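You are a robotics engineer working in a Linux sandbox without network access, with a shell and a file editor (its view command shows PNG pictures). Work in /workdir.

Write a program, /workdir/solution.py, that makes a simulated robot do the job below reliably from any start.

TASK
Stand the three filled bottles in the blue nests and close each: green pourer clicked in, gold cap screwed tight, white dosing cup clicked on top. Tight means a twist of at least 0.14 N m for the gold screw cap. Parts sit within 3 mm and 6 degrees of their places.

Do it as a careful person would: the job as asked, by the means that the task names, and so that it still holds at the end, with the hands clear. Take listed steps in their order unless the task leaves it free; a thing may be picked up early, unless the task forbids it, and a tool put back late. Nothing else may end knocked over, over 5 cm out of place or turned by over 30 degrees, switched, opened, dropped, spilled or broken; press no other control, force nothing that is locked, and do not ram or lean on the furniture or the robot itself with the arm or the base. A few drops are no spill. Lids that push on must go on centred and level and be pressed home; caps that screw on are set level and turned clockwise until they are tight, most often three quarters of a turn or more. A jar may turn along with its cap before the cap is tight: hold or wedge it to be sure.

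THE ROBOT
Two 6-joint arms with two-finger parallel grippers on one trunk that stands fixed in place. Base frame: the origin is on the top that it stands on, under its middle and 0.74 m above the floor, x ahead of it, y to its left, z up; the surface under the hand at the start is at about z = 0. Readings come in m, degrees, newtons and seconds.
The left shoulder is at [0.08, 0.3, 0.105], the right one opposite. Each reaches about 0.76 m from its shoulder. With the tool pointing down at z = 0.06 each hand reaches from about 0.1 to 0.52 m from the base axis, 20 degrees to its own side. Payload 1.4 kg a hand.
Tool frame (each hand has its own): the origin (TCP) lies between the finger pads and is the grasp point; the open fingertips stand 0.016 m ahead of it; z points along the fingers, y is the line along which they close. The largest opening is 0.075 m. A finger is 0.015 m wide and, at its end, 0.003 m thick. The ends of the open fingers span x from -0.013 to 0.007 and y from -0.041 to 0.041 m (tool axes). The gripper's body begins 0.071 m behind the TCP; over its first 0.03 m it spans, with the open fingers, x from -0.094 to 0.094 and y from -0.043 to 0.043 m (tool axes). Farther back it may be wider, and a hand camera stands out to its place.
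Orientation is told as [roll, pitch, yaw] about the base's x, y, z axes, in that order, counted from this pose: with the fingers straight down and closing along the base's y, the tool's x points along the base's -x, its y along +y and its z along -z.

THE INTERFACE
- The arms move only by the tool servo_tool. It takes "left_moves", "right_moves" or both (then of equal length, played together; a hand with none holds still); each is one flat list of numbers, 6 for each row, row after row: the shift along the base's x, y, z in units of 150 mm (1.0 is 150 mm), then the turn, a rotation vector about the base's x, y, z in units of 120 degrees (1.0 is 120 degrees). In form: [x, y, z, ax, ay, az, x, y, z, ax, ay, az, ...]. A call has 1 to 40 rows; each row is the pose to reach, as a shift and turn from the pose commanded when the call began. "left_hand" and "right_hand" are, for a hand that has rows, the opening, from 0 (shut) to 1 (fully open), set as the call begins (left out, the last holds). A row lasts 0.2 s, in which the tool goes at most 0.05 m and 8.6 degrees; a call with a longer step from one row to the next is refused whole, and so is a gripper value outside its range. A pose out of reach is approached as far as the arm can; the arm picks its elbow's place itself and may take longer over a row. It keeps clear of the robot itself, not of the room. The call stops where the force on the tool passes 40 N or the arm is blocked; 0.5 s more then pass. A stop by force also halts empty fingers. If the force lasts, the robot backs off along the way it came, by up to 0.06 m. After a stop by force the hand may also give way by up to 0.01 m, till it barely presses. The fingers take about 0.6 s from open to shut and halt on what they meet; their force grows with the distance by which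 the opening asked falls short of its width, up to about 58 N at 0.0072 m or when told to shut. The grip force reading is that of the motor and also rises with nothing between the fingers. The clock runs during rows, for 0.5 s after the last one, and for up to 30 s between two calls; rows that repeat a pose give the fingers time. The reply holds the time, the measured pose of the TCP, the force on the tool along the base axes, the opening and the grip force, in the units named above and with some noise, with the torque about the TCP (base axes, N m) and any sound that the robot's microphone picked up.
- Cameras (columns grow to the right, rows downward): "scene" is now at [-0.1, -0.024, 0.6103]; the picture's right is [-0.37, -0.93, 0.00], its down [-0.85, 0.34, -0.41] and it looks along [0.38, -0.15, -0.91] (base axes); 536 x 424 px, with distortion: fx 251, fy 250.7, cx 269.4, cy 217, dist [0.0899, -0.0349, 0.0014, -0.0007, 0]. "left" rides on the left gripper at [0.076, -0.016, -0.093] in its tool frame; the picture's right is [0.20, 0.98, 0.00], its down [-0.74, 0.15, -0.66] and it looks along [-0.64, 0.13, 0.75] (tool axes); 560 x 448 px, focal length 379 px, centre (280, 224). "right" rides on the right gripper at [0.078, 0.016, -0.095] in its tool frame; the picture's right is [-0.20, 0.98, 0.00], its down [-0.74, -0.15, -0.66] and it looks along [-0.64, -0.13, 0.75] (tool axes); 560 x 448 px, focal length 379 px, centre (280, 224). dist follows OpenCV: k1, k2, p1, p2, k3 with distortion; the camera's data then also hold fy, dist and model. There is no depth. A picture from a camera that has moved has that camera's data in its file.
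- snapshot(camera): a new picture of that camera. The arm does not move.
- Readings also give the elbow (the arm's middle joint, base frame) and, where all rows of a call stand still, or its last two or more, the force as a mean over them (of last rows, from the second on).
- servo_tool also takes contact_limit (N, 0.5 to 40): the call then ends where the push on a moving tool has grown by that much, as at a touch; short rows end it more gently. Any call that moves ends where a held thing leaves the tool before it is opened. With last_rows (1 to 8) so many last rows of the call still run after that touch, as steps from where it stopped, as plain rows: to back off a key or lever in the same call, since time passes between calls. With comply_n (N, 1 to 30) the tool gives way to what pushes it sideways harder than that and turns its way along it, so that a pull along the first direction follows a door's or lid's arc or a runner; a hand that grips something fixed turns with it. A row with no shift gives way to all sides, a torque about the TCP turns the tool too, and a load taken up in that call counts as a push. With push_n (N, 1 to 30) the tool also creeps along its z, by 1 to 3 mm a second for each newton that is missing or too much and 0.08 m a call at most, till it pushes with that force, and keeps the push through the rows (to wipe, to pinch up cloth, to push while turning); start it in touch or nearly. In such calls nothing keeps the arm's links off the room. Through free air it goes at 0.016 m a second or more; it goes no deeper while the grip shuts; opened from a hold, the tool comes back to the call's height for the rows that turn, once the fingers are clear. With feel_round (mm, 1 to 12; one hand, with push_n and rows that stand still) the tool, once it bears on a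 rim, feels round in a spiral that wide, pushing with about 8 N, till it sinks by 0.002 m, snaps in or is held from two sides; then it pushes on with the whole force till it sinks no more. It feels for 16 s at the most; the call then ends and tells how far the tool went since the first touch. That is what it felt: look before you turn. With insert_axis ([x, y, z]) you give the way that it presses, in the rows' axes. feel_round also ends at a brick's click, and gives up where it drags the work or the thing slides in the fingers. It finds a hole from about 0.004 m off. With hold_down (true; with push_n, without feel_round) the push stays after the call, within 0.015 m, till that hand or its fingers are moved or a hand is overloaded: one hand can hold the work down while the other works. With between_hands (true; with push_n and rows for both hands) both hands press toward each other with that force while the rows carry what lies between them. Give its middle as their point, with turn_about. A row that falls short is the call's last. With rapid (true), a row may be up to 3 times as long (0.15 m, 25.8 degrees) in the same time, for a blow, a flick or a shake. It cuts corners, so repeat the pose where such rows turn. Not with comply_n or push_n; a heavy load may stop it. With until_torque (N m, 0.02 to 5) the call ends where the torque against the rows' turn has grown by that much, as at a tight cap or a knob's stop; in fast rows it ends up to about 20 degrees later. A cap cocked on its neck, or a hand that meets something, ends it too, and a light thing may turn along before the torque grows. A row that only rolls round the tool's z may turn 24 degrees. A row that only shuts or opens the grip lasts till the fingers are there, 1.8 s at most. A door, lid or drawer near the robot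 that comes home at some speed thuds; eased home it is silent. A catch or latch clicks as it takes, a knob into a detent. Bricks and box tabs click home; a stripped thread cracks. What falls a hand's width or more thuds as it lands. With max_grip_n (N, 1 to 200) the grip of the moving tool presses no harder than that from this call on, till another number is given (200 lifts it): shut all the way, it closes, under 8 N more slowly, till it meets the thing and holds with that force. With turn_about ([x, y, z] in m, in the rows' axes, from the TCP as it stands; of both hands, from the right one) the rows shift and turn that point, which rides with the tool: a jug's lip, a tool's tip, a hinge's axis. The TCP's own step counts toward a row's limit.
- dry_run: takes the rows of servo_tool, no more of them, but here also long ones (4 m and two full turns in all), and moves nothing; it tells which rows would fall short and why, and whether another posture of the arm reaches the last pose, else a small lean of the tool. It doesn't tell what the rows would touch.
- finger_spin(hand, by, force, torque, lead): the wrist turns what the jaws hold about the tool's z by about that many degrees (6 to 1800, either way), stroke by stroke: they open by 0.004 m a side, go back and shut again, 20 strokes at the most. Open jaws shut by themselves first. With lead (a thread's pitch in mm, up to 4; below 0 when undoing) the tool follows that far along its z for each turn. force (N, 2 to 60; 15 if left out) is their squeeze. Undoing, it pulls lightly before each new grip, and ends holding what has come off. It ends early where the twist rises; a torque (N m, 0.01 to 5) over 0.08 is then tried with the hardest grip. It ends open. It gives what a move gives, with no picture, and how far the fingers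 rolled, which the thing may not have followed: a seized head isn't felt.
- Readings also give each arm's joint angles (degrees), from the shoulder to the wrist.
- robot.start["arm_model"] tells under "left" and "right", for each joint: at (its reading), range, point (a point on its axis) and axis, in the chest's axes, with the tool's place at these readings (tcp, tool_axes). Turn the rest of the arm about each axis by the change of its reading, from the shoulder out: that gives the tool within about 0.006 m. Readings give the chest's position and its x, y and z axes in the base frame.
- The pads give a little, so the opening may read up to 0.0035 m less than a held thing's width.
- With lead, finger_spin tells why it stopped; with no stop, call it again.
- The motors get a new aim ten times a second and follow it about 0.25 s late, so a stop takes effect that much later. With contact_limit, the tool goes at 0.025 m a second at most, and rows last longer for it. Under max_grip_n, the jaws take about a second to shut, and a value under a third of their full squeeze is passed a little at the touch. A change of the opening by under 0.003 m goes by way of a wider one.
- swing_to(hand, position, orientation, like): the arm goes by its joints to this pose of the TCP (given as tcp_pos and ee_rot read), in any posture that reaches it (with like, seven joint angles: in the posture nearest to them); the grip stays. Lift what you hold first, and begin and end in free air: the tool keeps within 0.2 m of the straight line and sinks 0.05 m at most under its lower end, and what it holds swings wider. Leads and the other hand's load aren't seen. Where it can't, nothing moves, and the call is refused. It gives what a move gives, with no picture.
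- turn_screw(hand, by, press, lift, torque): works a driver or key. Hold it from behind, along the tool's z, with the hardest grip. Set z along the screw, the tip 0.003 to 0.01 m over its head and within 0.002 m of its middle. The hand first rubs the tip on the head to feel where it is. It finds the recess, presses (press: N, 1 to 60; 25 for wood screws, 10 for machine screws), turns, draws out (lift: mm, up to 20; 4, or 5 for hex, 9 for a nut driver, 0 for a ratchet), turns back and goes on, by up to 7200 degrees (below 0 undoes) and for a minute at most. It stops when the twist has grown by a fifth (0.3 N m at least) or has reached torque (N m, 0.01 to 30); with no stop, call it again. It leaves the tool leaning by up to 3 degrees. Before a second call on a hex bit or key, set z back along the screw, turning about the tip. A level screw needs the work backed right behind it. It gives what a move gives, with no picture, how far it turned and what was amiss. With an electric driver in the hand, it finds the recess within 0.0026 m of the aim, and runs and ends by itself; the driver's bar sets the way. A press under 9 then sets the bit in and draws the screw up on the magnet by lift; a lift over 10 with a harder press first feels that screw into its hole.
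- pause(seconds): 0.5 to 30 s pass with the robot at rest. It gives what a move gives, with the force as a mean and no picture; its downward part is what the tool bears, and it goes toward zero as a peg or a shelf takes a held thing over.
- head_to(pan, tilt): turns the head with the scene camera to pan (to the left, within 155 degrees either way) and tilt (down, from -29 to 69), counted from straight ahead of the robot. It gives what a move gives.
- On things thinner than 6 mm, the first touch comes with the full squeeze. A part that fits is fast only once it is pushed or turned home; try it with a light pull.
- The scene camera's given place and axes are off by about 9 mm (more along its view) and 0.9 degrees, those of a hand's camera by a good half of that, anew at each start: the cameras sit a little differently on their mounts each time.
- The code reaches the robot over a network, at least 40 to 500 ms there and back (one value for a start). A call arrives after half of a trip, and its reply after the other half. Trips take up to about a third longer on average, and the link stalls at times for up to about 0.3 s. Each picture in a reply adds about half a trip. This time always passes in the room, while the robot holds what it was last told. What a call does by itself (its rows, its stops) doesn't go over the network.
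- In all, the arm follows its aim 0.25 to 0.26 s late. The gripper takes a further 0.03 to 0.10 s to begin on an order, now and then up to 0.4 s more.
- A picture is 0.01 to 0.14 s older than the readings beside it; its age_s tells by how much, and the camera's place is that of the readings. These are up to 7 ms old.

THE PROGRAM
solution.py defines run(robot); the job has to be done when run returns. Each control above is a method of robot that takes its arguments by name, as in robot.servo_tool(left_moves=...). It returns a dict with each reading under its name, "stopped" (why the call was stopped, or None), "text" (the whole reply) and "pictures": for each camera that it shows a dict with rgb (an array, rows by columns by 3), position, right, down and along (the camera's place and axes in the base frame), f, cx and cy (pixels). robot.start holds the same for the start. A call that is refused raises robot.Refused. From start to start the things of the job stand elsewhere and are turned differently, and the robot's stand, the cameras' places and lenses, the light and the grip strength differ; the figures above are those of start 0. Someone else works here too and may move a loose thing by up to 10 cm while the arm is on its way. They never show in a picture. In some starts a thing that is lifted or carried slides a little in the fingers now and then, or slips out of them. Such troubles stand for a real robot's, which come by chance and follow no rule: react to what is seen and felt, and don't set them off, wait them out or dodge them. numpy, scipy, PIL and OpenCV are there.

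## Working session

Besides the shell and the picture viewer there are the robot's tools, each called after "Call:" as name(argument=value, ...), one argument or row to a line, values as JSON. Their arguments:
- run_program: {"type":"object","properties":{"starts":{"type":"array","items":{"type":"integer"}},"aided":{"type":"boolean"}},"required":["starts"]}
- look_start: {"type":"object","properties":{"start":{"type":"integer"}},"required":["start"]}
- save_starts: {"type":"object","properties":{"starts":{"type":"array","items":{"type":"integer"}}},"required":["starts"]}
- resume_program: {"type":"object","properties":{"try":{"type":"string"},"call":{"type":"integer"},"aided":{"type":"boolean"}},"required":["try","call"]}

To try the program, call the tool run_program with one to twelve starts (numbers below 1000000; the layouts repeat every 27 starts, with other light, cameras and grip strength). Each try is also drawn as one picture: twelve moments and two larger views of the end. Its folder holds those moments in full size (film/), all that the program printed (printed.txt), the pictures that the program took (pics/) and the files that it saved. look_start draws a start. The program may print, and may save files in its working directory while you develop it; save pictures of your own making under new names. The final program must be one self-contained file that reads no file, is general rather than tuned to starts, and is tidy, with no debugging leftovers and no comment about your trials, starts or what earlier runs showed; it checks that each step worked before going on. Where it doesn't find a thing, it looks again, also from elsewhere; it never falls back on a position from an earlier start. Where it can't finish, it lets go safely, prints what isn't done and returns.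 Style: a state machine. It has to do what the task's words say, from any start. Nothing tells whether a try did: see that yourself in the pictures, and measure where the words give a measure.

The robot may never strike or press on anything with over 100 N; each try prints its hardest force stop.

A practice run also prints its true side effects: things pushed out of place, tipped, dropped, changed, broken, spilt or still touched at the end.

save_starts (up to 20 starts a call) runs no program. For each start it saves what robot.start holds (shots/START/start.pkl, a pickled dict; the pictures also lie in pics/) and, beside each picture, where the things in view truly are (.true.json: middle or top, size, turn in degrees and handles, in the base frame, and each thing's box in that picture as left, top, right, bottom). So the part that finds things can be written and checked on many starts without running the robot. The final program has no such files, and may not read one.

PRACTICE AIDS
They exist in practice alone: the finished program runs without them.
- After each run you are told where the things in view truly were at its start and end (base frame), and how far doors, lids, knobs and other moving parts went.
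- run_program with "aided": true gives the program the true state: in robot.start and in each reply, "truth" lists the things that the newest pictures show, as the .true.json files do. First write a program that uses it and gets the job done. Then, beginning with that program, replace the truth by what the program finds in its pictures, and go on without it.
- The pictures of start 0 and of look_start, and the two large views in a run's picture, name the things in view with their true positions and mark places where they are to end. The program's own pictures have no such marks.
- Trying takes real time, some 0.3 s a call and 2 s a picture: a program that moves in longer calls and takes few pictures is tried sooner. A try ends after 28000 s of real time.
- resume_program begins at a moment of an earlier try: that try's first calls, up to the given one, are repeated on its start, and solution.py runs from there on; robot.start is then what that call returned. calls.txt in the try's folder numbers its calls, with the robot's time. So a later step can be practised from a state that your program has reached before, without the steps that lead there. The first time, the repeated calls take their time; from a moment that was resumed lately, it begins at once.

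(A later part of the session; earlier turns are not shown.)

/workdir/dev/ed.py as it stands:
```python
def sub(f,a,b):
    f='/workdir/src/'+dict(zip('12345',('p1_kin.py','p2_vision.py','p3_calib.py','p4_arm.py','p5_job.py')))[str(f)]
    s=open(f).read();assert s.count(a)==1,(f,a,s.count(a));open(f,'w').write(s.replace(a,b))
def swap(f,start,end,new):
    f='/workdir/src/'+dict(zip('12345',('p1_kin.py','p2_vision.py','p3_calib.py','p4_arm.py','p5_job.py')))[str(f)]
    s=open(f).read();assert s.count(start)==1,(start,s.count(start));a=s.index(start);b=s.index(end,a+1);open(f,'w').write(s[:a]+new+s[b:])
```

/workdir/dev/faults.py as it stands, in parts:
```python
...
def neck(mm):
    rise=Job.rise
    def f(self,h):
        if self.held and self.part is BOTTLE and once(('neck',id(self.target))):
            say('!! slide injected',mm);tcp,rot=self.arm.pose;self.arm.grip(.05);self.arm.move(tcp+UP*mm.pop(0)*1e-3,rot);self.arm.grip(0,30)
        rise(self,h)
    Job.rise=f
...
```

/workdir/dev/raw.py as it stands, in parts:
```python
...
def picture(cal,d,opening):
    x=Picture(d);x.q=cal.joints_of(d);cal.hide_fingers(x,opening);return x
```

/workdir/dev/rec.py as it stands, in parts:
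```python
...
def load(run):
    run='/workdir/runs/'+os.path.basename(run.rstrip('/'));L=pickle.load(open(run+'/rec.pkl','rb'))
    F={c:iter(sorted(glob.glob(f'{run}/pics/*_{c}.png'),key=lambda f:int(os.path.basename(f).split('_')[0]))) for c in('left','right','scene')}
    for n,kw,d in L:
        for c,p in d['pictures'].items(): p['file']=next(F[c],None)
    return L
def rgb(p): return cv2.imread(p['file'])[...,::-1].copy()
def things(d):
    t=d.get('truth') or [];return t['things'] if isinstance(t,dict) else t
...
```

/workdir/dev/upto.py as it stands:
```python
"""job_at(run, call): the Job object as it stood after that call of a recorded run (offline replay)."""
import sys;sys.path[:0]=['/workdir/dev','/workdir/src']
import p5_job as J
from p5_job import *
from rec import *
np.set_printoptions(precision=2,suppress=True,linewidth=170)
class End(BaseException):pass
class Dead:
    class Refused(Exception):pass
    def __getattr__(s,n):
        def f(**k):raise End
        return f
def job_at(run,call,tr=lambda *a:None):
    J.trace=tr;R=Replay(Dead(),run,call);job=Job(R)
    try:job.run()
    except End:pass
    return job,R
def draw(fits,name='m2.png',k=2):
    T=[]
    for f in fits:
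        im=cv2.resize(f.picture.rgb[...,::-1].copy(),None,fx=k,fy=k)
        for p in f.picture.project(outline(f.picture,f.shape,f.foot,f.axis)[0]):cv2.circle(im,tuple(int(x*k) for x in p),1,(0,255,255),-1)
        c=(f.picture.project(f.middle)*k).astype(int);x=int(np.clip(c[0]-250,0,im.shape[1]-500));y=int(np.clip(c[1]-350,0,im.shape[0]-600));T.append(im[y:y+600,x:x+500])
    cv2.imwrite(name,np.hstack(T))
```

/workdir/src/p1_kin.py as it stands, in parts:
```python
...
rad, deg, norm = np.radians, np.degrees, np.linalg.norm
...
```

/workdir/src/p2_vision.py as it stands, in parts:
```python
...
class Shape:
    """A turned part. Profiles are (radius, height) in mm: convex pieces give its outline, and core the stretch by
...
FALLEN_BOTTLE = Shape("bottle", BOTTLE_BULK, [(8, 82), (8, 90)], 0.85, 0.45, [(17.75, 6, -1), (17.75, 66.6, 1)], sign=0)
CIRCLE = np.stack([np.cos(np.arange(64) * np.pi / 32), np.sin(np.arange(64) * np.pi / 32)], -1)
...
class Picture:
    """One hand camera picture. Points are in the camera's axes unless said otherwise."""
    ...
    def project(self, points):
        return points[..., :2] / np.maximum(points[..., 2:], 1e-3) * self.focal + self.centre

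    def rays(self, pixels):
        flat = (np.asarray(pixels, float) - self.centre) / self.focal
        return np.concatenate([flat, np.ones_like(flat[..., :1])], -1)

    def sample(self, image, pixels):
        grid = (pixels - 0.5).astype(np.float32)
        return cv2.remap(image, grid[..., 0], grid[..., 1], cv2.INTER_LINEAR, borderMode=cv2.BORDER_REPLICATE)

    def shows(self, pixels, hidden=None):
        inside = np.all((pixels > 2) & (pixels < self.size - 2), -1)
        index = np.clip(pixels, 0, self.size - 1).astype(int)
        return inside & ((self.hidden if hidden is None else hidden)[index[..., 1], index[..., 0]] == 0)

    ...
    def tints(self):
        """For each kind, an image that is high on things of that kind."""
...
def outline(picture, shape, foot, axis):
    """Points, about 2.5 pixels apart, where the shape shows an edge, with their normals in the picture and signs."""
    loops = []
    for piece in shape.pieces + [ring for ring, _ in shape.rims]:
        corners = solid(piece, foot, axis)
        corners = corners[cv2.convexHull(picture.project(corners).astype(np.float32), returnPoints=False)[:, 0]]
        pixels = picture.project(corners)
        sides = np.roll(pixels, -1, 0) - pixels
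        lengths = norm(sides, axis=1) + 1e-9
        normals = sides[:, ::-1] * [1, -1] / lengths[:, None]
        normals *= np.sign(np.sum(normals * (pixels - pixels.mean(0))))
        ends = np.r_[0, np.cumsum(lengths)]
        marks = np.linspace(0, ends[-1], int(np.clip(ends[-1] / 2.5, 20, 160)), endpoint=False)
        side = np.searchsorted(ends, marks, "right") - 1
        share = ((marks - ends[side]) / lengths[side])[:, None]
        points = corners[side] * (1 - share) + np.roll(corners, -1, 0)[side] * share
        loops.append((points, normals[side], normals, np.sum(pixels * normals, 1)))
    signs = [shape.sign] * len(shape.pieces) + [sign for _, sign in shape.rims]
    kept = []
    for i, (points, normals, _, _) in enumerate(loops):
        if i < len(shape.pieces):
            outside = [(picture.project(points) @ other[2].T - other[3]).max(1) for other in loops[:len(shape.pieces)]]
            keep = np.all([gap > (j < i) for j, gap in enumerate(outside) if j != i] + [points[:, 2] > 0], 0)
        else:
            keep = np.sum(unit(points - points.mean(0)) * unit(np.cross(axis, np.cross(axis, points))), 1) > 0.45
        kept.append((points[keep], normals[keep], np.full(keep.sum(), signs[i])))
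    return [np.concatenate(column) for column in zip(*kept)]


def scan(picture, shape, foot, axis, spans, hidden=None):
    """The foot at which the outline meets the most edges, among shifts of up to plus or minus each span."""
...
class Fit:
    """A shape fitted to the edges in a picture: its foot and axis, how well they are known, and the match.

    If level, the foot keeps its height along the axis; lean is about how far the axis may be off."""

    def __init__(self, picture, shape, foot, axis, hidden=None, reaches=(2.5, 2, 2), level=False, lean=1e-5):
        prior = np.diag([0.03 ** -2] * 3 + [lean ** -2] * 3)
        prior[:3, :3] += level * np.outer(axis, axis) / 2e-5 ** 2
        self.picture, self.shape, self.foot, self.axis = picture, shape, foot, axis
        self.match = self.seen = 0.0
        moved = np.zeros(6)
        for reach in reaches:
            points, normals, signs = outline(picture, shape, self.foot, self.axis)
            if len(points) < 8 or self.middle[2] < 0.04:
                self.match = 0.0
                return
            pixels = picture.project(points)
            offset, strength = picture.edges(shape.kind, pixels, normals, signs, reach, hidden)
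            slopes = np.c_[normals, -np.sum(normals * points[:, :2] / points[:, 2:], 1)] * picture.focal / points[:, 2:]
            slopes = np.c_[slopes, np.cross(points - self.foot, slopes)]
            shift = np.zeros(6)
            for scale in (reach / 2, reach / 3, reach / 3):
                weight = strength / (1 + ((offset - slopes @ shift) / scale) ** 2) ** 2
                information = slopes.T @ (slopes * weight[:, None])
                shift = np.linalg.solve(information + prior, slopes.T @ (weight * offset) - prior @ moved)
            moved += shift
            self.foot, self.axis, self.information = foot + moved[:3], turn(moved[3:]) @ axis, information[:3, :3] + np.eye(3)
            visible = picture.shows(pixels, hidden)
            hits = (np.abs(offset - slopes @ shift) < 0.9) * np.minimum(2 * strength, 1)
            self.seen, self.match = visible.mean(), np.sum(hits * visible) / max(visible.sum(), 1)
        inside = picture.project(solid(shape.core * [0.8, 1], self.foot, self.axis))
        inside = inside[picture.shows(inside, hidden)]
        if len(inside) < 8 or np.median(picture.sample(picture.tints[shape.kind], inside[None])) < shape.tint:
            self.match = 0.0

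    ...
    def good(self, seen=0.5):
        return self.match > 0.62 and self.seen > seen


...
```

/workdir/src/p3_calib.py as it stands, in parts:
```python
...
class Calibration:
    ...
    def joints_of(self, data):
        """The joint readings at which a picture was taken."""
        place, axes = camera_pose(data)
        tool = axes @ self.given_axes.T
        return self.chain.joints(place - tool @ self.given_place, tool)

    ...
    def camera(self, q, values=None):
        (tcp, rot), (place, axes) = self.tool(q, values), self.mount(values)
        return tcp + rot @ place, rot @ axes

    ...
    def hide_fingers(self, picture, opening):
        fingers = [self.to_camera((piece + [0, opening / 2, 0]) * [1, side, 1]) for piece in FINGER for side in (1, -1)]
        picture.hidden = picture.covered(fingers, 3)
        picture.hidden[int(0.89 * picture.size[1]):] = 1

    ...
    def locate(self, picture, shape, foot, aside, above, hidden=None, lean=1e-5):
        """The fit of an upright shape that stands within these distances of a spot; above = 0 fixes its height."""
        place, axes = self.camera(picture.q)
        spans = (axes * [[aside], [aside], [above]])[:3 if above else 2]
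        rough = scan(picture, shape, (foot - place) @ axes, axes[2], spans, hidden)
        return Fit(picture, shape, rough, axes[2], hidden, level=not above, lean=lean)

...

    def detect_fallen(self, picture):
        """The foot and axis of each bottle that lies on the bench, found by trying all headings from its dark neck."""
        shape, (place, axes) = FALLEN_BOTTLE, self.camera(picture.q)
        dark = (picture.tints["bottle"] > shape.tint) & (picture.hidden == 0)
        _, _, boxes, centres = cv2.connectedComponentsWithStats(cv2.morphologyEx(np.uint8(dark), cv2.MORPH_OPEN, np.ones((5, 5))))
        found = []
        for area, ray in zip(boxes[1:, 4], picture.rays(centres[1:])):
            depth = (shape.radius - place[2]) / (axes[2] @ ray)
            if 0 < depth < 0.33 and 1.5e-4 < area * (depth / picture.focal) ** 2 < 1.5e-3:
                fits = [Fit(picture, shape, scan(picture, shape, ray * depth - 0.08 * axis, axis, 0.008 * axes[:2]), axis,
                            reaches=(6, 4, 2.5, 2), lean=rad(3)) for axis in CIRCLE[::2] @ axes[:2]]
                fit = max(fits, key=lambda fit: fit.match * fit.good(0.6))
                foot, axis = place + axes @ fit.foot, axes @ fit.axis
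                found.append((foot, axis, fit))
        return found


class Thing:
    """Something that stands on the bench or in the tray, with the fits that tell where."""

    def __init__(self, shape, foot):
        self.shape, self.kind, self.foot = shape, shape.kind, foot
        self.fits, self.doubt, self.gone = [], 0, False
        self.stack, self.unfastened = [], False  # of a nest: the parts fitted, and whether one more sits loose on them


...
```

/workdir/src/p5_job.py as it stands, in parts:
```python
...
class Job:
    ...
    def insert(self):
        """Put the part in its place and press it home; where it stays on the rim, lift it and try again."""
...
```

```bash
cd /workdir/dev; cat > lie2.py <<'E'
from upto import *
import time,pickle
cal=pickle.load(open('cal137.pkl','rb'));L=load('../runs/041_start137');op=.075;G=[]
for i,(n,kw,d) in enumerate(L[:300]):
    op=d.get('right_opening',op)
    if n=='snapshot' and (i>124 or i<40):
        data=dict(d['pictures']['right']);data['rgb']=rgb(data);p=Picture(data);p.q=cal.joints_of(data);cal.hide_fingers(p,op)
        t=time.time();F=cal.detect_fallen(p)
        T=[(x['centre'],x['tilt']) for x in things(d) if 'amber' in x['name'] and x['tilt']>45]
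        if F or T:print(i,round(time.time()-t,1),T,[(round(f.match,2),round(f.seen,2),((a+b*.047)*1e3).round().tolist(),round(deg(np.arctan2(b[1],b[0]))),round(deg(b[2]))) for a,b,f in F if f.match>.3])
        G+=[f for a,b,f in F if f.match>.55]
print([x for x in things(L[127][2]) if x['tilt']>45])
draw(G[:4])
E
export OMP_NUM_THREADS=1; python lie2.py
```

```text
20 0.6 [] [(np.float64(0.35), np.float64(0.32), [99.0, 1.0, 29.0], -1, 0)]
22 1.7 [] [(np.float64(0.31), np.float64(0.82), [107.0, -2.0, 27.0], -1, -1)]
24 1.6 [] [(np.float64(0.57), np.float64(0.6), [-8.0, 21.0, 21.0], -1, 0)]
26 1.3 [] [(np.float64(0.33), np.float64(0.22), [113.0, -31.0, 6.0], 0, 0), (np.float64(0.37), np.float64(0.3), [123.0, -15.0, 13.0], 0, -1)]
127 0.0 [([0.28, -0.028, 0.018], 90)] []
131 0.0 [([0.28, -0.028, 0.018], 90)] []
135 1.6 [([0.28, -0.028, 0.018], 90)] [(np.float64(0.71), np.float64(0.94), [285.0, -35.0, 21.0], -19, -9)]
139 1.6 [([0.28, -0.028, 0.018], 90)] []
143 1.0 [([0.28, -0.028, 0.018], 90)] [(np.float64(0.79), np.float64(0.64), [290.0, -29.0, 12.0], -31, 1), (np.float64(0.81), np.float64(0.65), [290.0, -30.0, 13.0], -27, -2)]
147 0.0 [([0.28, -0.028, 0.018], 90)] []
151 0.0 [([0.28, -0.028, 0.018], 90)] []
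155 1.6 [([0.28, -0.028, 0.018], 90)] []
159 1.6 [([0.28, -0.028, 0.018], 90)] [(np.float64(0.31), np.float64(0.64), [-21.0, -6.0, 12.0], -1, -1), (np.float64(0.38), np.float64(0.47), [-7.0, 20.0, 29.0], 0, 0), (np.float64(0.65), np.float64(0.7), [305.0, -11.0, -6.0], 146, -4)]
163 0.0 [([0.28, -0.028, 0.018], 90)] []
167 1.1 [([0.28, -0.028, 0.018], 90)] []
171 0.7 [([0.28, -0.028, 0.018], 90)] [(np.float64(0.34), np.float64(0.34), [202.0, -334.0, 16.0], 0, -1)]
175 1.2 [([0.28, -0.028, 0.018], 90)] [(np.float64(0.36), np.float64(0.17), [51.0, -279.0, 6.0], -1, 1)]
179 0.6 [([0.28, -0.028, 0.018], 90)] []
183 0.6 [([0.28, -0.028, 0.018], 90)] []
187 0.6 [([0.28, -0.028, 0.018], 90)] [(np.float64(0.32), np.float64(0.42), [284.0, -41.0, 9.0], 0, -1)]
191 2.1 [([0.28, -0.028, 0.018], 90)] [(np.float64(0.3), np.float64(0.37), [190.0, -305.0, 19.0], 0, -1), (np.float64(0.33), np.float64(0.38), [186.0, -317.0, 40.0], -2, -1)]
195 0.0 [([0.28, -0.028, 0.018], 90)] []
199 0.0 [([0.28, -0.028, 0.018], 90)] []
203 0.8 [([0.28, -0.028, 0.018], 90)] []
207 1.2 [([0.28, -0.028, 0.018], 90)] [(np.float64(0.31), np.float64(0.13), [56.0, -281.0, 9.0], -1, 1)]
211 0.0 [([0.28, -0.028, 0.018], 90)] []
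215 0.7 [([0.28, -0.028, 0.018], 90)] [(np.float64(0.47), np.float64(0.18), [182.0, -301.0, 44.0], 1, -1)]
219 0.0 [([0.28, -0.028, 0.018], 90)] []
223 0.0 [([0.28, -0.028, 0.018], 90)] []
227 0.0 [([0.28, -0.028, 0.018], 90)] []
231 2.0 [([0.28, -0.028, 0.018], 90)] []
235 0.0 [([0.28, -0.028, 0.018], 90)] []
239 0.0 [([0.28, -0.028, 0.018], 90)] []
243 0.0 [([0.28, -0.028, 0.018], 90)] []
247 0.0 [([0.28, -0.028, 0.018], 90)] []
251 0.0 [([0.28, -0.028, 0.018], 90)] []
255 0.0 [([0.28, -0.028, 0.018], 90)] []
259 0.7 [([0.28, -0.028, 0.018], 90)] [(np.float64(0.39), np.float64(0.17), [63.0, -323.0, 23.0], -1, 0)]
263 0.0 [([0.28, -0.028, 0.018], 90)] []
267 0.0 [([0.28, -0.028, 0.018], 90)] []
271 0.0 [([0.28, -0.028, 0.018], 90)] []
275 0.0 [([0.28, -0.028, 0.018], 90)] []
281 0.7 [([0.28, -0.028, 0.018], 90)] [(np.float64(0.37), np.float64(0.59), [212.0, -0.0, 21.0], 1, 0)]
283 0.0 [([0.28, -0.028, 0.018], 90)] []
286 0.7 [([0.28, -0.028, 0.018], 90)] []
288 0.6 [([0.28, -0.028, 0.018], 90)] [(np.float64(0.34), np.float64(0.6), [213.0, -2.0, 21.0], 1, 0)]
294 1.2 [([0.28, -0.028, 0.018], 90)] [(np.float64(0.7), np.float64(0.67), [280.0, -32.0, 19.0], -27, -2)]
296 0.8 [([0.28, -0.028, 0.018], 90)] [(np.float64(0.36), np.float64(0.21), [201.0, -330.0, 30.0], 1, 0)]
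[{'name': 'filled amber bottle', 'centre': [0.28, -0.028, 0.018], 'size': [0.035, 0.035, 0.093], 'yaw': -118.0, 'tilt': 90, 'foot_top_z': [-0.007, 0.042]}]
```

View /workdir/dev/m2.png

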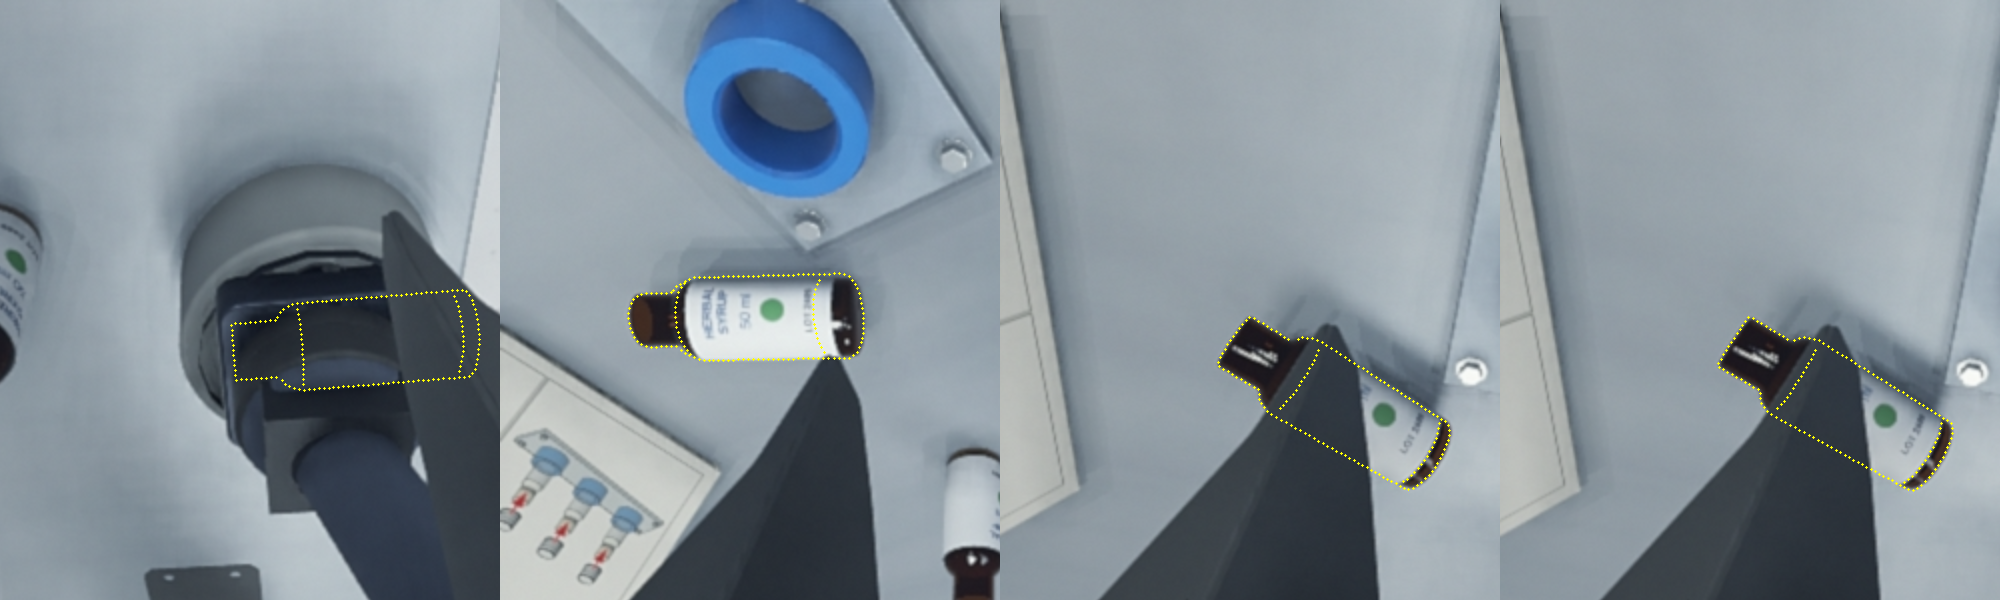

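```bash
cd /workdir/dev; cat > /tmp/e1.py <<'E'
import sys;sys.path.insert(0,'/workdir/dev')
from ed import *
swap(2,'''    If level, the foot keeps''','''        self.picture, self.shape, self.foot, self.axis = picture''','''    lean is about how far the axis may be off. With up, the shape only shifts and turns on the plane across that."""

    def __init__(self, picture, shape, foot, axis, hidden=None, reaches=(2.5, 2, 2), up=None, lean=1e-5):
        prior = np.diag([0.03 ** -2] * 3 + [lean ** -2] * 3)
        if up is not None:
            prior[:3, :3] += np.outer(up, up) / 2e-5 ** 2
            prior[3:, 3:] += (np.eye(3) - np.outer(up, up)) / 1e-5 ** 2
''')
sub(3,'hidden, level=not above, lean=lean)','hidden, up=None if above else axes[2], lean=lean)')
swap(3,'''    def detect_fallen''','''

class Thing:''','''    def detect_fallen(self, picture):
        """The foot and axis of each bottle that lies on the bench, found by trying all headings from its dark neck."""
        shape, (place, axes), tint = FALLEN_BOTTLE, self.camera(picture.q), picture.tints["bottle"]
        dark = cv2.morphologyEx(np.uint8((tint > shape.tint) & (picture.hidden == 0)), cv2.MORPH_OPEN, np.ones((5, 5)))
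        _, _, boxes, centres = cv2.connectedComponentsWithStats(dark)
        found = []
        for area, ray in zip(boxes[1:, 4], picture.rays(centres[1:])):
            depth = (shape.radius - place[2]) / (axes[2] @ ray)
            if 0 < depth < 0.4 and 1.5e-4 < area * (depth / picture.focal) ** 2 < 1.5e-3:
                fits = []
                for axis in CIRCLE[::2] @ axes[:2]:
                    label = picture.project(ray * depth - np.outer(np.linspace(0.03, 0.06, 7), axis))
                    if np.mean(picture.shows(label) & (picture.sample(tint, label[None])[0] < 0.3)) > 0.3:
                        rough = scan(picture, shape, ray * depth - 0.08 * axis, axis, 0.008 * axes[:2])
                        fits.append(Fit(picture, shape, rough, axis, reaches=(6, 4, 2.5, 2), up=axes[2], lean=rad(10)))
                fit = max(fits, key=lambda fit: fit.match * fit.good(0.6),default=None)
                if fit:found.append((place + axes @ fit.foot, axes @ fit.axis, fit))
        return found
''')
E
python /tmp/e1.py; sed -i 's/if F or T:print/if any(f.match>.5 for a,b,f in F):print/; s/(round(f.match,2),round(f.seen,2)/(round(float(f.match),2),round(float(f.seen),2)/' lie2.py; export OMP_NUM_THREADS=1; python lie2.py
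```

```text
163 0.5 [([0.28, -0.028, 0.018], 90)] [(0.78, 1.0, [289.0, -36.0, 18.0], -30, 0)]
294 0.7 [([0.28, -0.028, 0.018], 90)] [(0.73, 0.66, [282.0, -31.0, 18.0], -30, 0)]
[{'name': 'filled amber bottle', 'centre': [0.28, -0.028, 0.018], 'size': [0.035, 0.035, 0.093], 'yaw': -118.0, 'tilt': 90, 'foot_top_z': [-0.007, 0.042]}]
```

View /workdir/dev/m2.png

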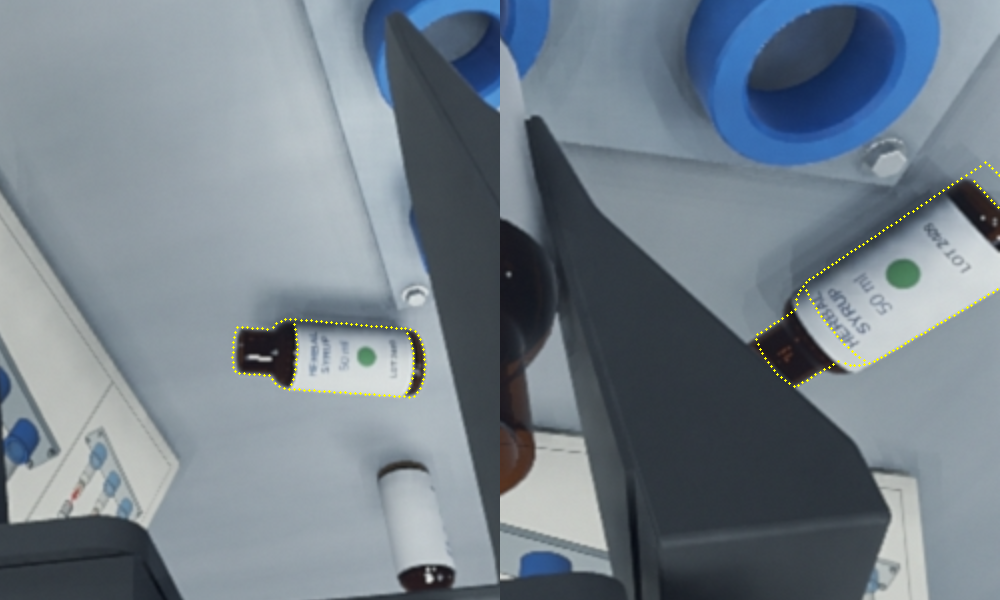

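```bash
cd /workdir/dev; sed -i 's/0 < depth < 0.4 and/0 < depth < 0.55 and/' ../src/p3_calib.py; cat > lie3.py <<'E'
from upto import *
import time,pickle
cal=pickle.load(open('cal137.pkl','rb'));L=load('../runs/041_start137');op=.075;T=[]
for i in (127,131,135,139,143,147,151,155,159,163,167,187):
    d=L[i][2]
    data=dict(d['pictures']['right']);data['rgb']=rgb(data);p=Picture(data);p.q=cal.joints_of(data);cal.hide_fingers(p,op)
    F=cal.detect_fallen(p);place,axes=cal.camera(p.q)
    ax=np.array([np.cos(rad(-28)),np.sin(rad(-28)),0]);ft=np.array([.288,-.034,.0175])-.047*ax
    g=Fit(p,FALLEN_BOTTLE,scan(p,FALLEN_BOTTLE,(ft-place)@axes,ax@axes,.012*axes[:2]),ax@axes,up=axes[2],lean=rad(10))
    print(i,round(g.match,2),round(g.seen,2),round(g.foot[2],2),[(round(float(f.match),2),round(float(f.seen),2),((a+b*.047)*1e3).round().tolist(),round(deg(np.arctan2(b[1],b[0])))) for a,b,f in F])
    im=p.rgb[...,::-1].copy();im[(p.tints['bottle']>.85)&(p.hidden==0)]+=np.uint8([0,0,90]);k=4;im=cv2.resize(im,None,fx=k,fy=k)
    for x in p.project(outline(p,g.shape,g.foot,g.axis)[0]):cv2.circle(im,tuple(int(v*k) for v in x),1,(0,255,255),-1)
    c=(p.project(g.foot+.047*g.axis)*k).astype(int);x=int(np.clip(c[0]-240,0,im.shape[1]-480));y=int(np.clip(c[1]-160,0,im.shape[0]-320));T.append(im[y:y+320,x:x+480])
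cv2.imwrite('m2.png',np.vstack([np.hstack(T[i:i+4]) for i in (0,4,8)]))
E
export OMP_NUM_THREADS=1; python lie3.py
```

```text
127 0.44 1.0 0.34 [(0.32, 1.0, [279.0, -52.0, 18.0], 1)]
131 0.41 1.0 0.34 [(0.0, 1.0, [217.0, -29.0, 18.0], 1), (0.32, 1.0, [284.0, -54.0, 18.0], 1), (0.2, 0.94, [305.0, 254.0, 18.0], 5)]
135 0.42 0.95 0.34 [(0.0, 0.58, [17.0, -32.0, 18.0], 136), (0.0, 0.66, [19.0, -6.0, 18.0], 79), (0.31, 1.0, [279.0, -52.0, 18.0], 0)]
139 0.56 0.45 0.35 [(0.0, 0.62, [-25.0, -20.0, 18.0], 10), (0.25, 0.88, [-3.0, -9.0, 18.0], 46), (0.0, 0.74, [219.0, -30.0, 18.0], -1), (0.21, 0.49, [283.0, -66.0, 18.0], 24), (0.32, 1.0, [299.0, 223.0, 18.0], 4)]
143 0.48 0.66 0.33 [(0.25, 0.76, [282.0, -50.0, 18.0], 0), (0.26, 0.75, [282.0, -51.0, 18.0], -1)]
147 0.56 0.95 0.32 [(0.3, 1.0, [278.0, -49.0, 18.0], -2)]
151 0.42 0.77 0.32 [(0.27, 0.99, [279.0, -51.0, 18.0], -2)]
155 0.0 0.5 0.31 [(0.19, 1.0, [-23.0, -1.0, 18.0], -2), (0.26, 1.0, [6.0, -2.0, 18.0], 57), (0.0, 1.0, [219.0, -25.0, 18.0], 4), (0.23, 0.84, [-33.0, 62.0, 18.0], 10), (0.0, 1.0, [40.0, 243.0, 18.0], 7)]
159 0.0 0.65 0.33 [(0.21, 0.87, [4.0, -30.0, 18.0], 67), (0.26, 0.7, [4.0, -1.0, 18.0], 74), (0.32, 0.5, [222.0, -16.0, 18.0], 11), (0.2, 0.98, [32.0, 69.0, 18.0], 170), (0.12, 1.0, [28.0, 254.0, 18.0], 0)]
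163 0.78 1.0 0.4 [(0.78, 1.0, [289.0, -36.0, 18.0], -30)]
167 0.52 0.92 0.29 [(0.0, 0.58, [218.0, -28.0, 18.0], 4), (0.26, 0.95, [272.0, -49.0, 18.0], 1)]
187 0.4 0.35 0.24 [(0.26, 0.41, [279.0, -47.0, 18.0], -4)]
```

View /workdir/dev/m2.png

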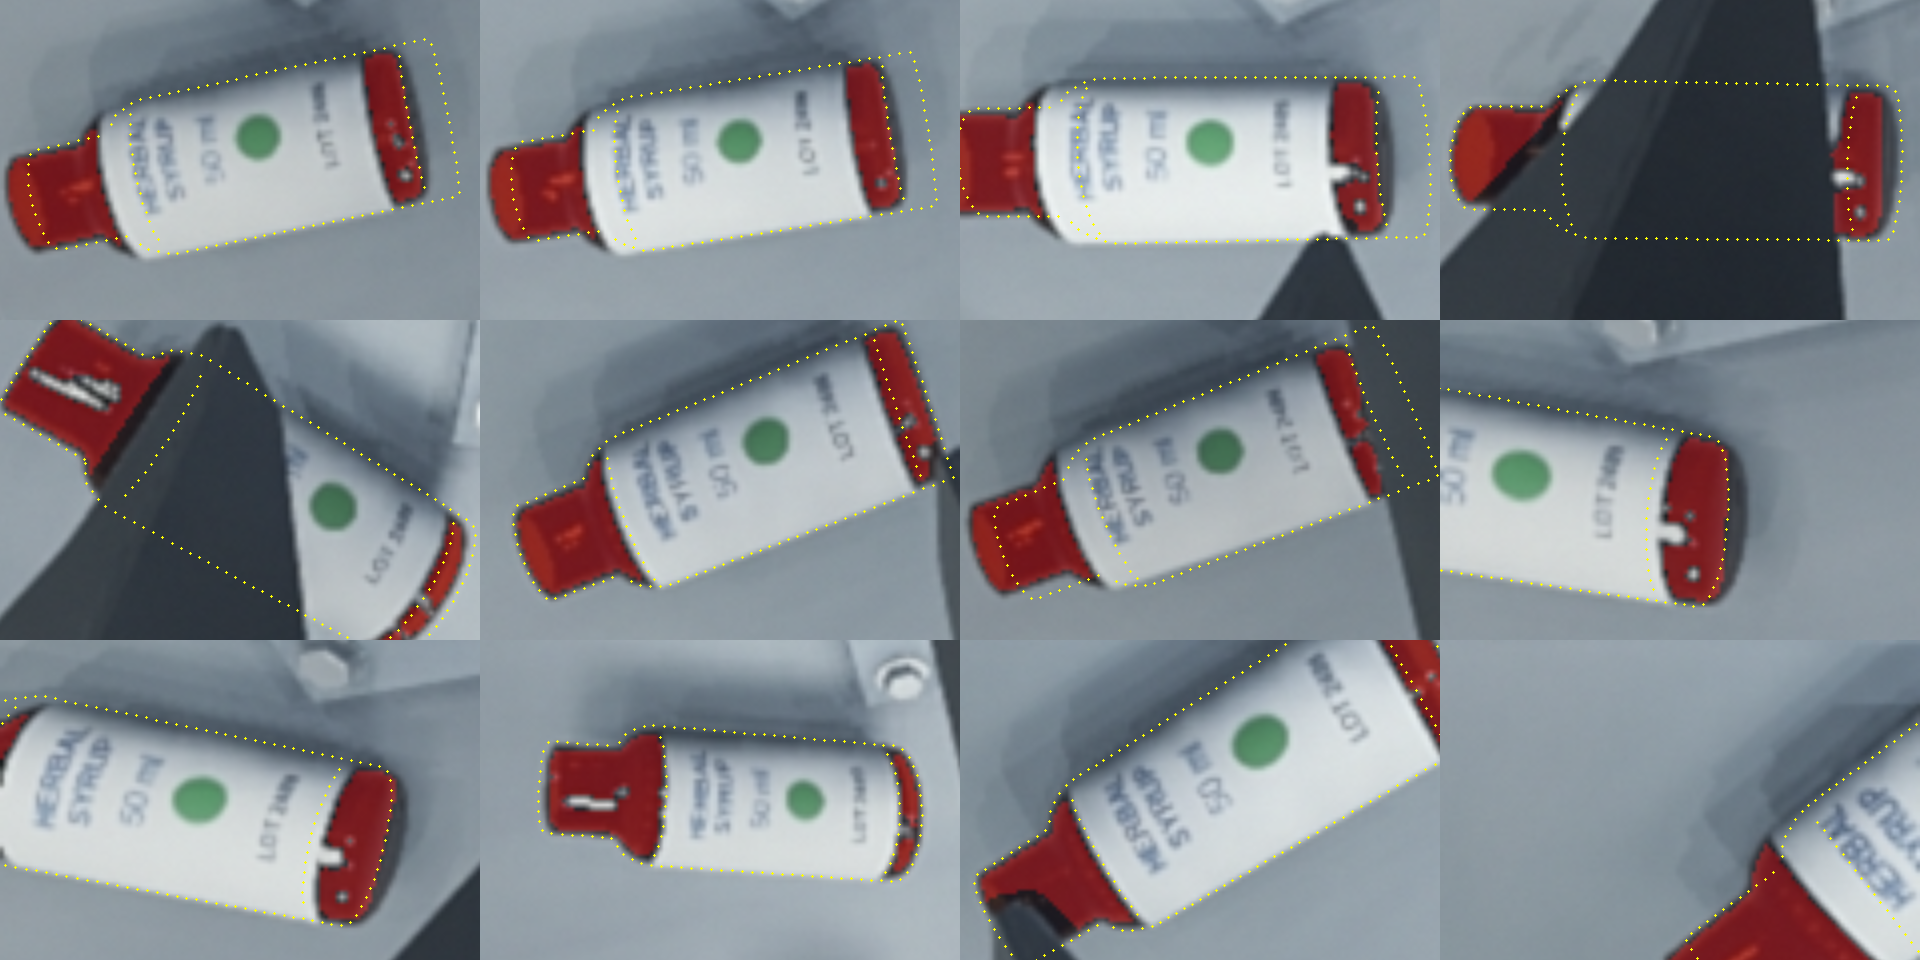

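```bash
cd /workdir/dev; cat > lie4.py <<'E'
from upto import *
import time,pickle
cal=pickle.load(open('cal137.pkl','rb'));L=load('../runs/041_start137');op=.075
S=dict(a=FALLEN_BOTTLE,
 b=Shape("bottle", [NECK,[(14,0),(16.5,1.2),(17.5,3.5)]+SHOULDER_SLOPE], [(8, 82), (8, 90)], 0.85, 0.45, [(17.75, 6, -1), (17.75, 66.6, 1)], sign=0),
 c=Shape("bottle", [NECK], [(8, 82), (8, 90)], 0.85, 0.45, [(17.75, 6, -1), (17.75, 66.6, 1)]))
T=[]
for i in (127,131,135,139,143,147,151,155,159,163,167,187):
    d=L[i][2]
    data=dict(d['pictures']['right']);data['rgb']=rgb(data);p=Picture(data);p.q=cal.joints_of(data);cal.hide_fingers(p,op)
    place,axes=cal.camera(p.q);o=[]
    for k,s in S.items():
      for up in (axes[2],None):
        ax=np.array([np.cos(rad(-28)),np.sin(rad(-28)),0]);ft=np.array([.288,-.034,.0175])-.047*ax
        g=Fit(p,s,scan(p,s,(ft-place)@axes,ax@axes,.02*axes[:2]),ax@axes,up=up,lean=rad(10) if up is not None else rad(1),reaches=(4,2.5,2))
        o.append(f"{k} {g.match:.2f} {((place+axes@(g.foot+.047*g.axis))*1e3).round().astype(int)}")
        if k=='b' and up is not None:G=g
    print(i,*o)
    g=G;im=p.rgb[...,::-1].copy();k=4;im=cv2.resize(im,None,fx=k,fy=k)
    for x in p.project(outline(p,g.shape,g.foot,g.axis)[0]):cv2.circle(im,tuple(int(v*k) for v in x),1,(0,255,255),-1)
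    c=(p.project(g.foot+.047*g.axis)*k).astype(int);x=int(np.clip(c[0]-240,0,im.shape[1]-480));y=int(np.clip(c[1]-160,0,im.shape[0]-320));T.append(im[y:y+320,x:x+480])
cv2.imwrite('m2.png',np.vstack([np.hstack(T[i:i+4]) for i in (0,4)]))
E
export OMP_NUM_THREADS=1; python lie4.py
```

```text
127 a 0.44 [281 -28  17] a 0.42 [282 -27  15] b 0.56 [286 -31  17] b 0.50 [291 -25  10] c 0.56 [286 -29  18] c 0.54 [283 -33  20]
131 a 0.41 [281 -30  17] a 0.41 [283 -28  14] b 0.41 [281 -30  17] b 0.42 [282 -27  15] c 0.36 [289 -26  17] c 0.48 [284 -34  18]
135 a 0.43 [279 -28  18] a 0.42 [279 -28  17] b 0.58 [285 -32  17] b 0.58 [287 -30  16] c 0.51 [289 -34  17] c 0.59 [293 -31  13]
139 a 0.59 [287 -34  17] a 0.67 [289 -32  14] b 0.71 [286 -34  17] b 0.71 [287 -33  16] c 0.64 [281 -26  18] c 0.62 [273 -33  23]
143 a 0.61 [290 -34  17] a 0.80 [290 -29  12] b 0.65 [289 -34  17] b 0.65 [289 -33  17] c 0.54 [289 -33  17] c 0.79 [290 -29  12]
147 a 0.49 [281 -29  18] a 0.51 [280 -30  19] b 0.50 [281 -29  18] b 0.51 [280 -30  19] c 0.55 [285 -32  18] c 0.54 [284 -34  20]
151 a 0.54 [282 -31  17] a 0.57 [285 -27  13] b 0.52 [282 -31  17] b 0.56 [285 -27  13] c 0.42 [286 -31  18] c 0.55 [283 -36  21]
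155 a 0.00 [289 -29  17] a 0.00 [306 -17  -2] b 0.00 [297 -33  17] b 0.00 [314 -20  -3] c 0.00 [271 -29  18] c 0.00 [269 -31  20]
159 a 0.00 [291 -33  17] a 0.00 [311 -16  -5] b 0.00 [296 -39  17] b 0.00 [318 -20  -5] c 0.00 [298 -34  18] c 0.00 [297 -37  17]
163 a 0.77 [289 -35  17] a 0.87 [290 -29  13] b 0.76 [288 -35  18] b 0.78 [289 -30  14] c 0.68 [290 -35  17] c 0.83 [290 -29  13]
167 a 0.52 [287 -32  17] a 0.54 [287 -30  16] b 0.56 [287 -32  17] b 0.56 [287 -31  17] c 0.45 [288 -33  17] c 0.48 [285 -40  26]
187 a 0.38 [286 -26  17] a 0.48 [298  -5  -8] b 0.38 [285 -26  17] b 0.49 [298  -5  -8] c 0.64 [283 -29  17] c 0.65 [284 -28  15]
```

View /workdir/dev/m2.png

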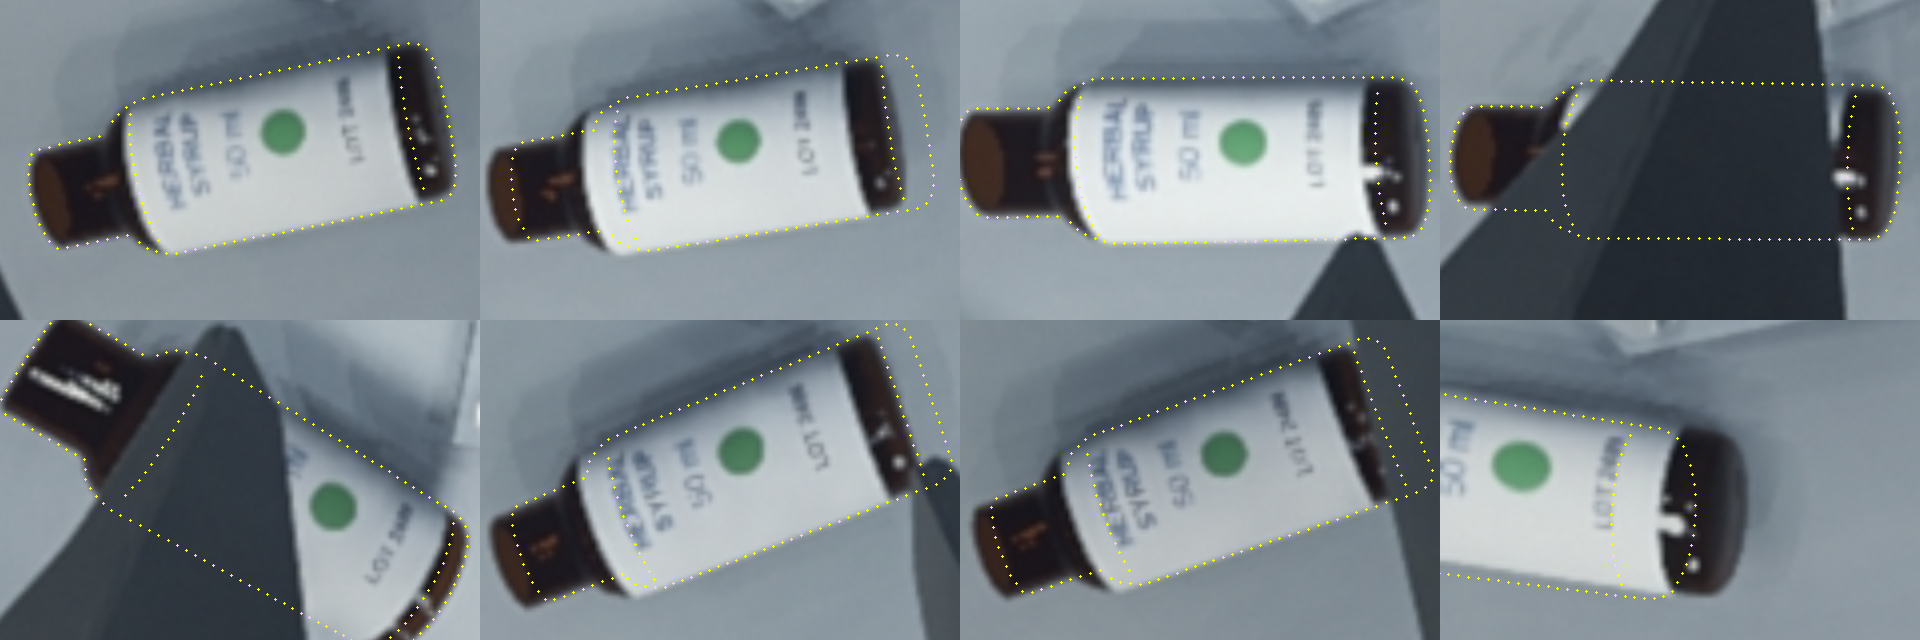

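```bash
cd /workdir/dev; cat > /tmp/e1.py <<'E'
import sys;sys.path.insert(0,'/workdir/dev')
from ed import *
sub(2,'[sign for _, sign in shape.rims]','[-sign * np.sign(foot @ axis + ring[0, 1]) for ring, sign in shape.rims]')
E
python /tmp/e1.py; export OMP_NUM_THREADS=1; python lie4.py
```

```text
127 a 0.56 [286 -32  17] a 0.76 [290 -29  14] b 0.64 [286 -31  17] b 0.67 [289 -29  14] c 0.55 [286 -32  17] c 0.92 [292 -27  11]
131 a 0.61 [287 -33  17] a 0.77 [290 -30  14] b 0.66 [286 -33  17] b 0.68 [290 -30  13] c 0.55 [286 -34  17] c 0.89 [292 -29  11]
135 a 0.58 [286 -32  17] a 0.77 [290 -29  14] b 0.64 [286 -32  18] b 0.71 [287 -31  17] c 0.54 [284 -33  17] c 0.85 [293 -27  10]
139 a 0.50 [287 -34  17] a 0.85 [290 -31  14] b 0.71 [286 -34  17] b 0.71 [287 -33  16] c 0.74 [284 -36  17] c 0.84 [293 -30  11]
143 a 0.61 [290 -34  17] a 0.80 [290 -29  12] b 0.65 [289 -34  17] b 0.65 [289 -33  17] c 0.54 [289 -33  17] c 0.79 [290 -29  12]
147 a 0.64 [287 -32  17] a 0.69 [290 -29  14] b 0.64 [287 -32  17] b 0.68 [291 -28  12] c 0.64 [285 -34  17] c 0.84 [292 -28  11]
151 a 0.56 [288 -34  17] a 0.76 [292 -29  12] b 0.56 [288 -34  17] b 0.72 [292 -29  12] c 0.62 [285 -36  17] c 0.82 [292 -30  12]
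155 a 0.00 [288 -30  17] a 0.00 [302 -18   1] b 0.00 [288 -28  17] b 0.00 [305 -16  -2] c 0.00 [288 -30  17] c 0.00 [290 -30  15]
159 a 0.00 [289 -32  17] a 0.00 [292 -30  13] b 0.00 [287 -33  18] b 0.00 [288 -33  17] c 0.00 [291 -31  17] c 0.00 [294 -29  13]
163 a 0.77 [289 -35  17] a 0.87 [290 -29  13] b 0.76 [288 -35  18] b 0.78 [289 -30  14] c 0.68 [290 -35  17] c 0.83 [290 -29  13]
167 a 0.62 [287 -32  17] a 0.61 [287 -32  17] b 0.66 [287 -32  18] b 0.64 [286 -32  18] c 0.45 [289 -30  17] c 0.80 [291 -28  12]
187 a 0.83 [288 -33  17] a 0.76 [290 -29  14] b 0.85 [288 -33  17] b 0.75 [290 -29  14] c 0.73 [288 -33  17] c 0.79 [291 -29  13]
```

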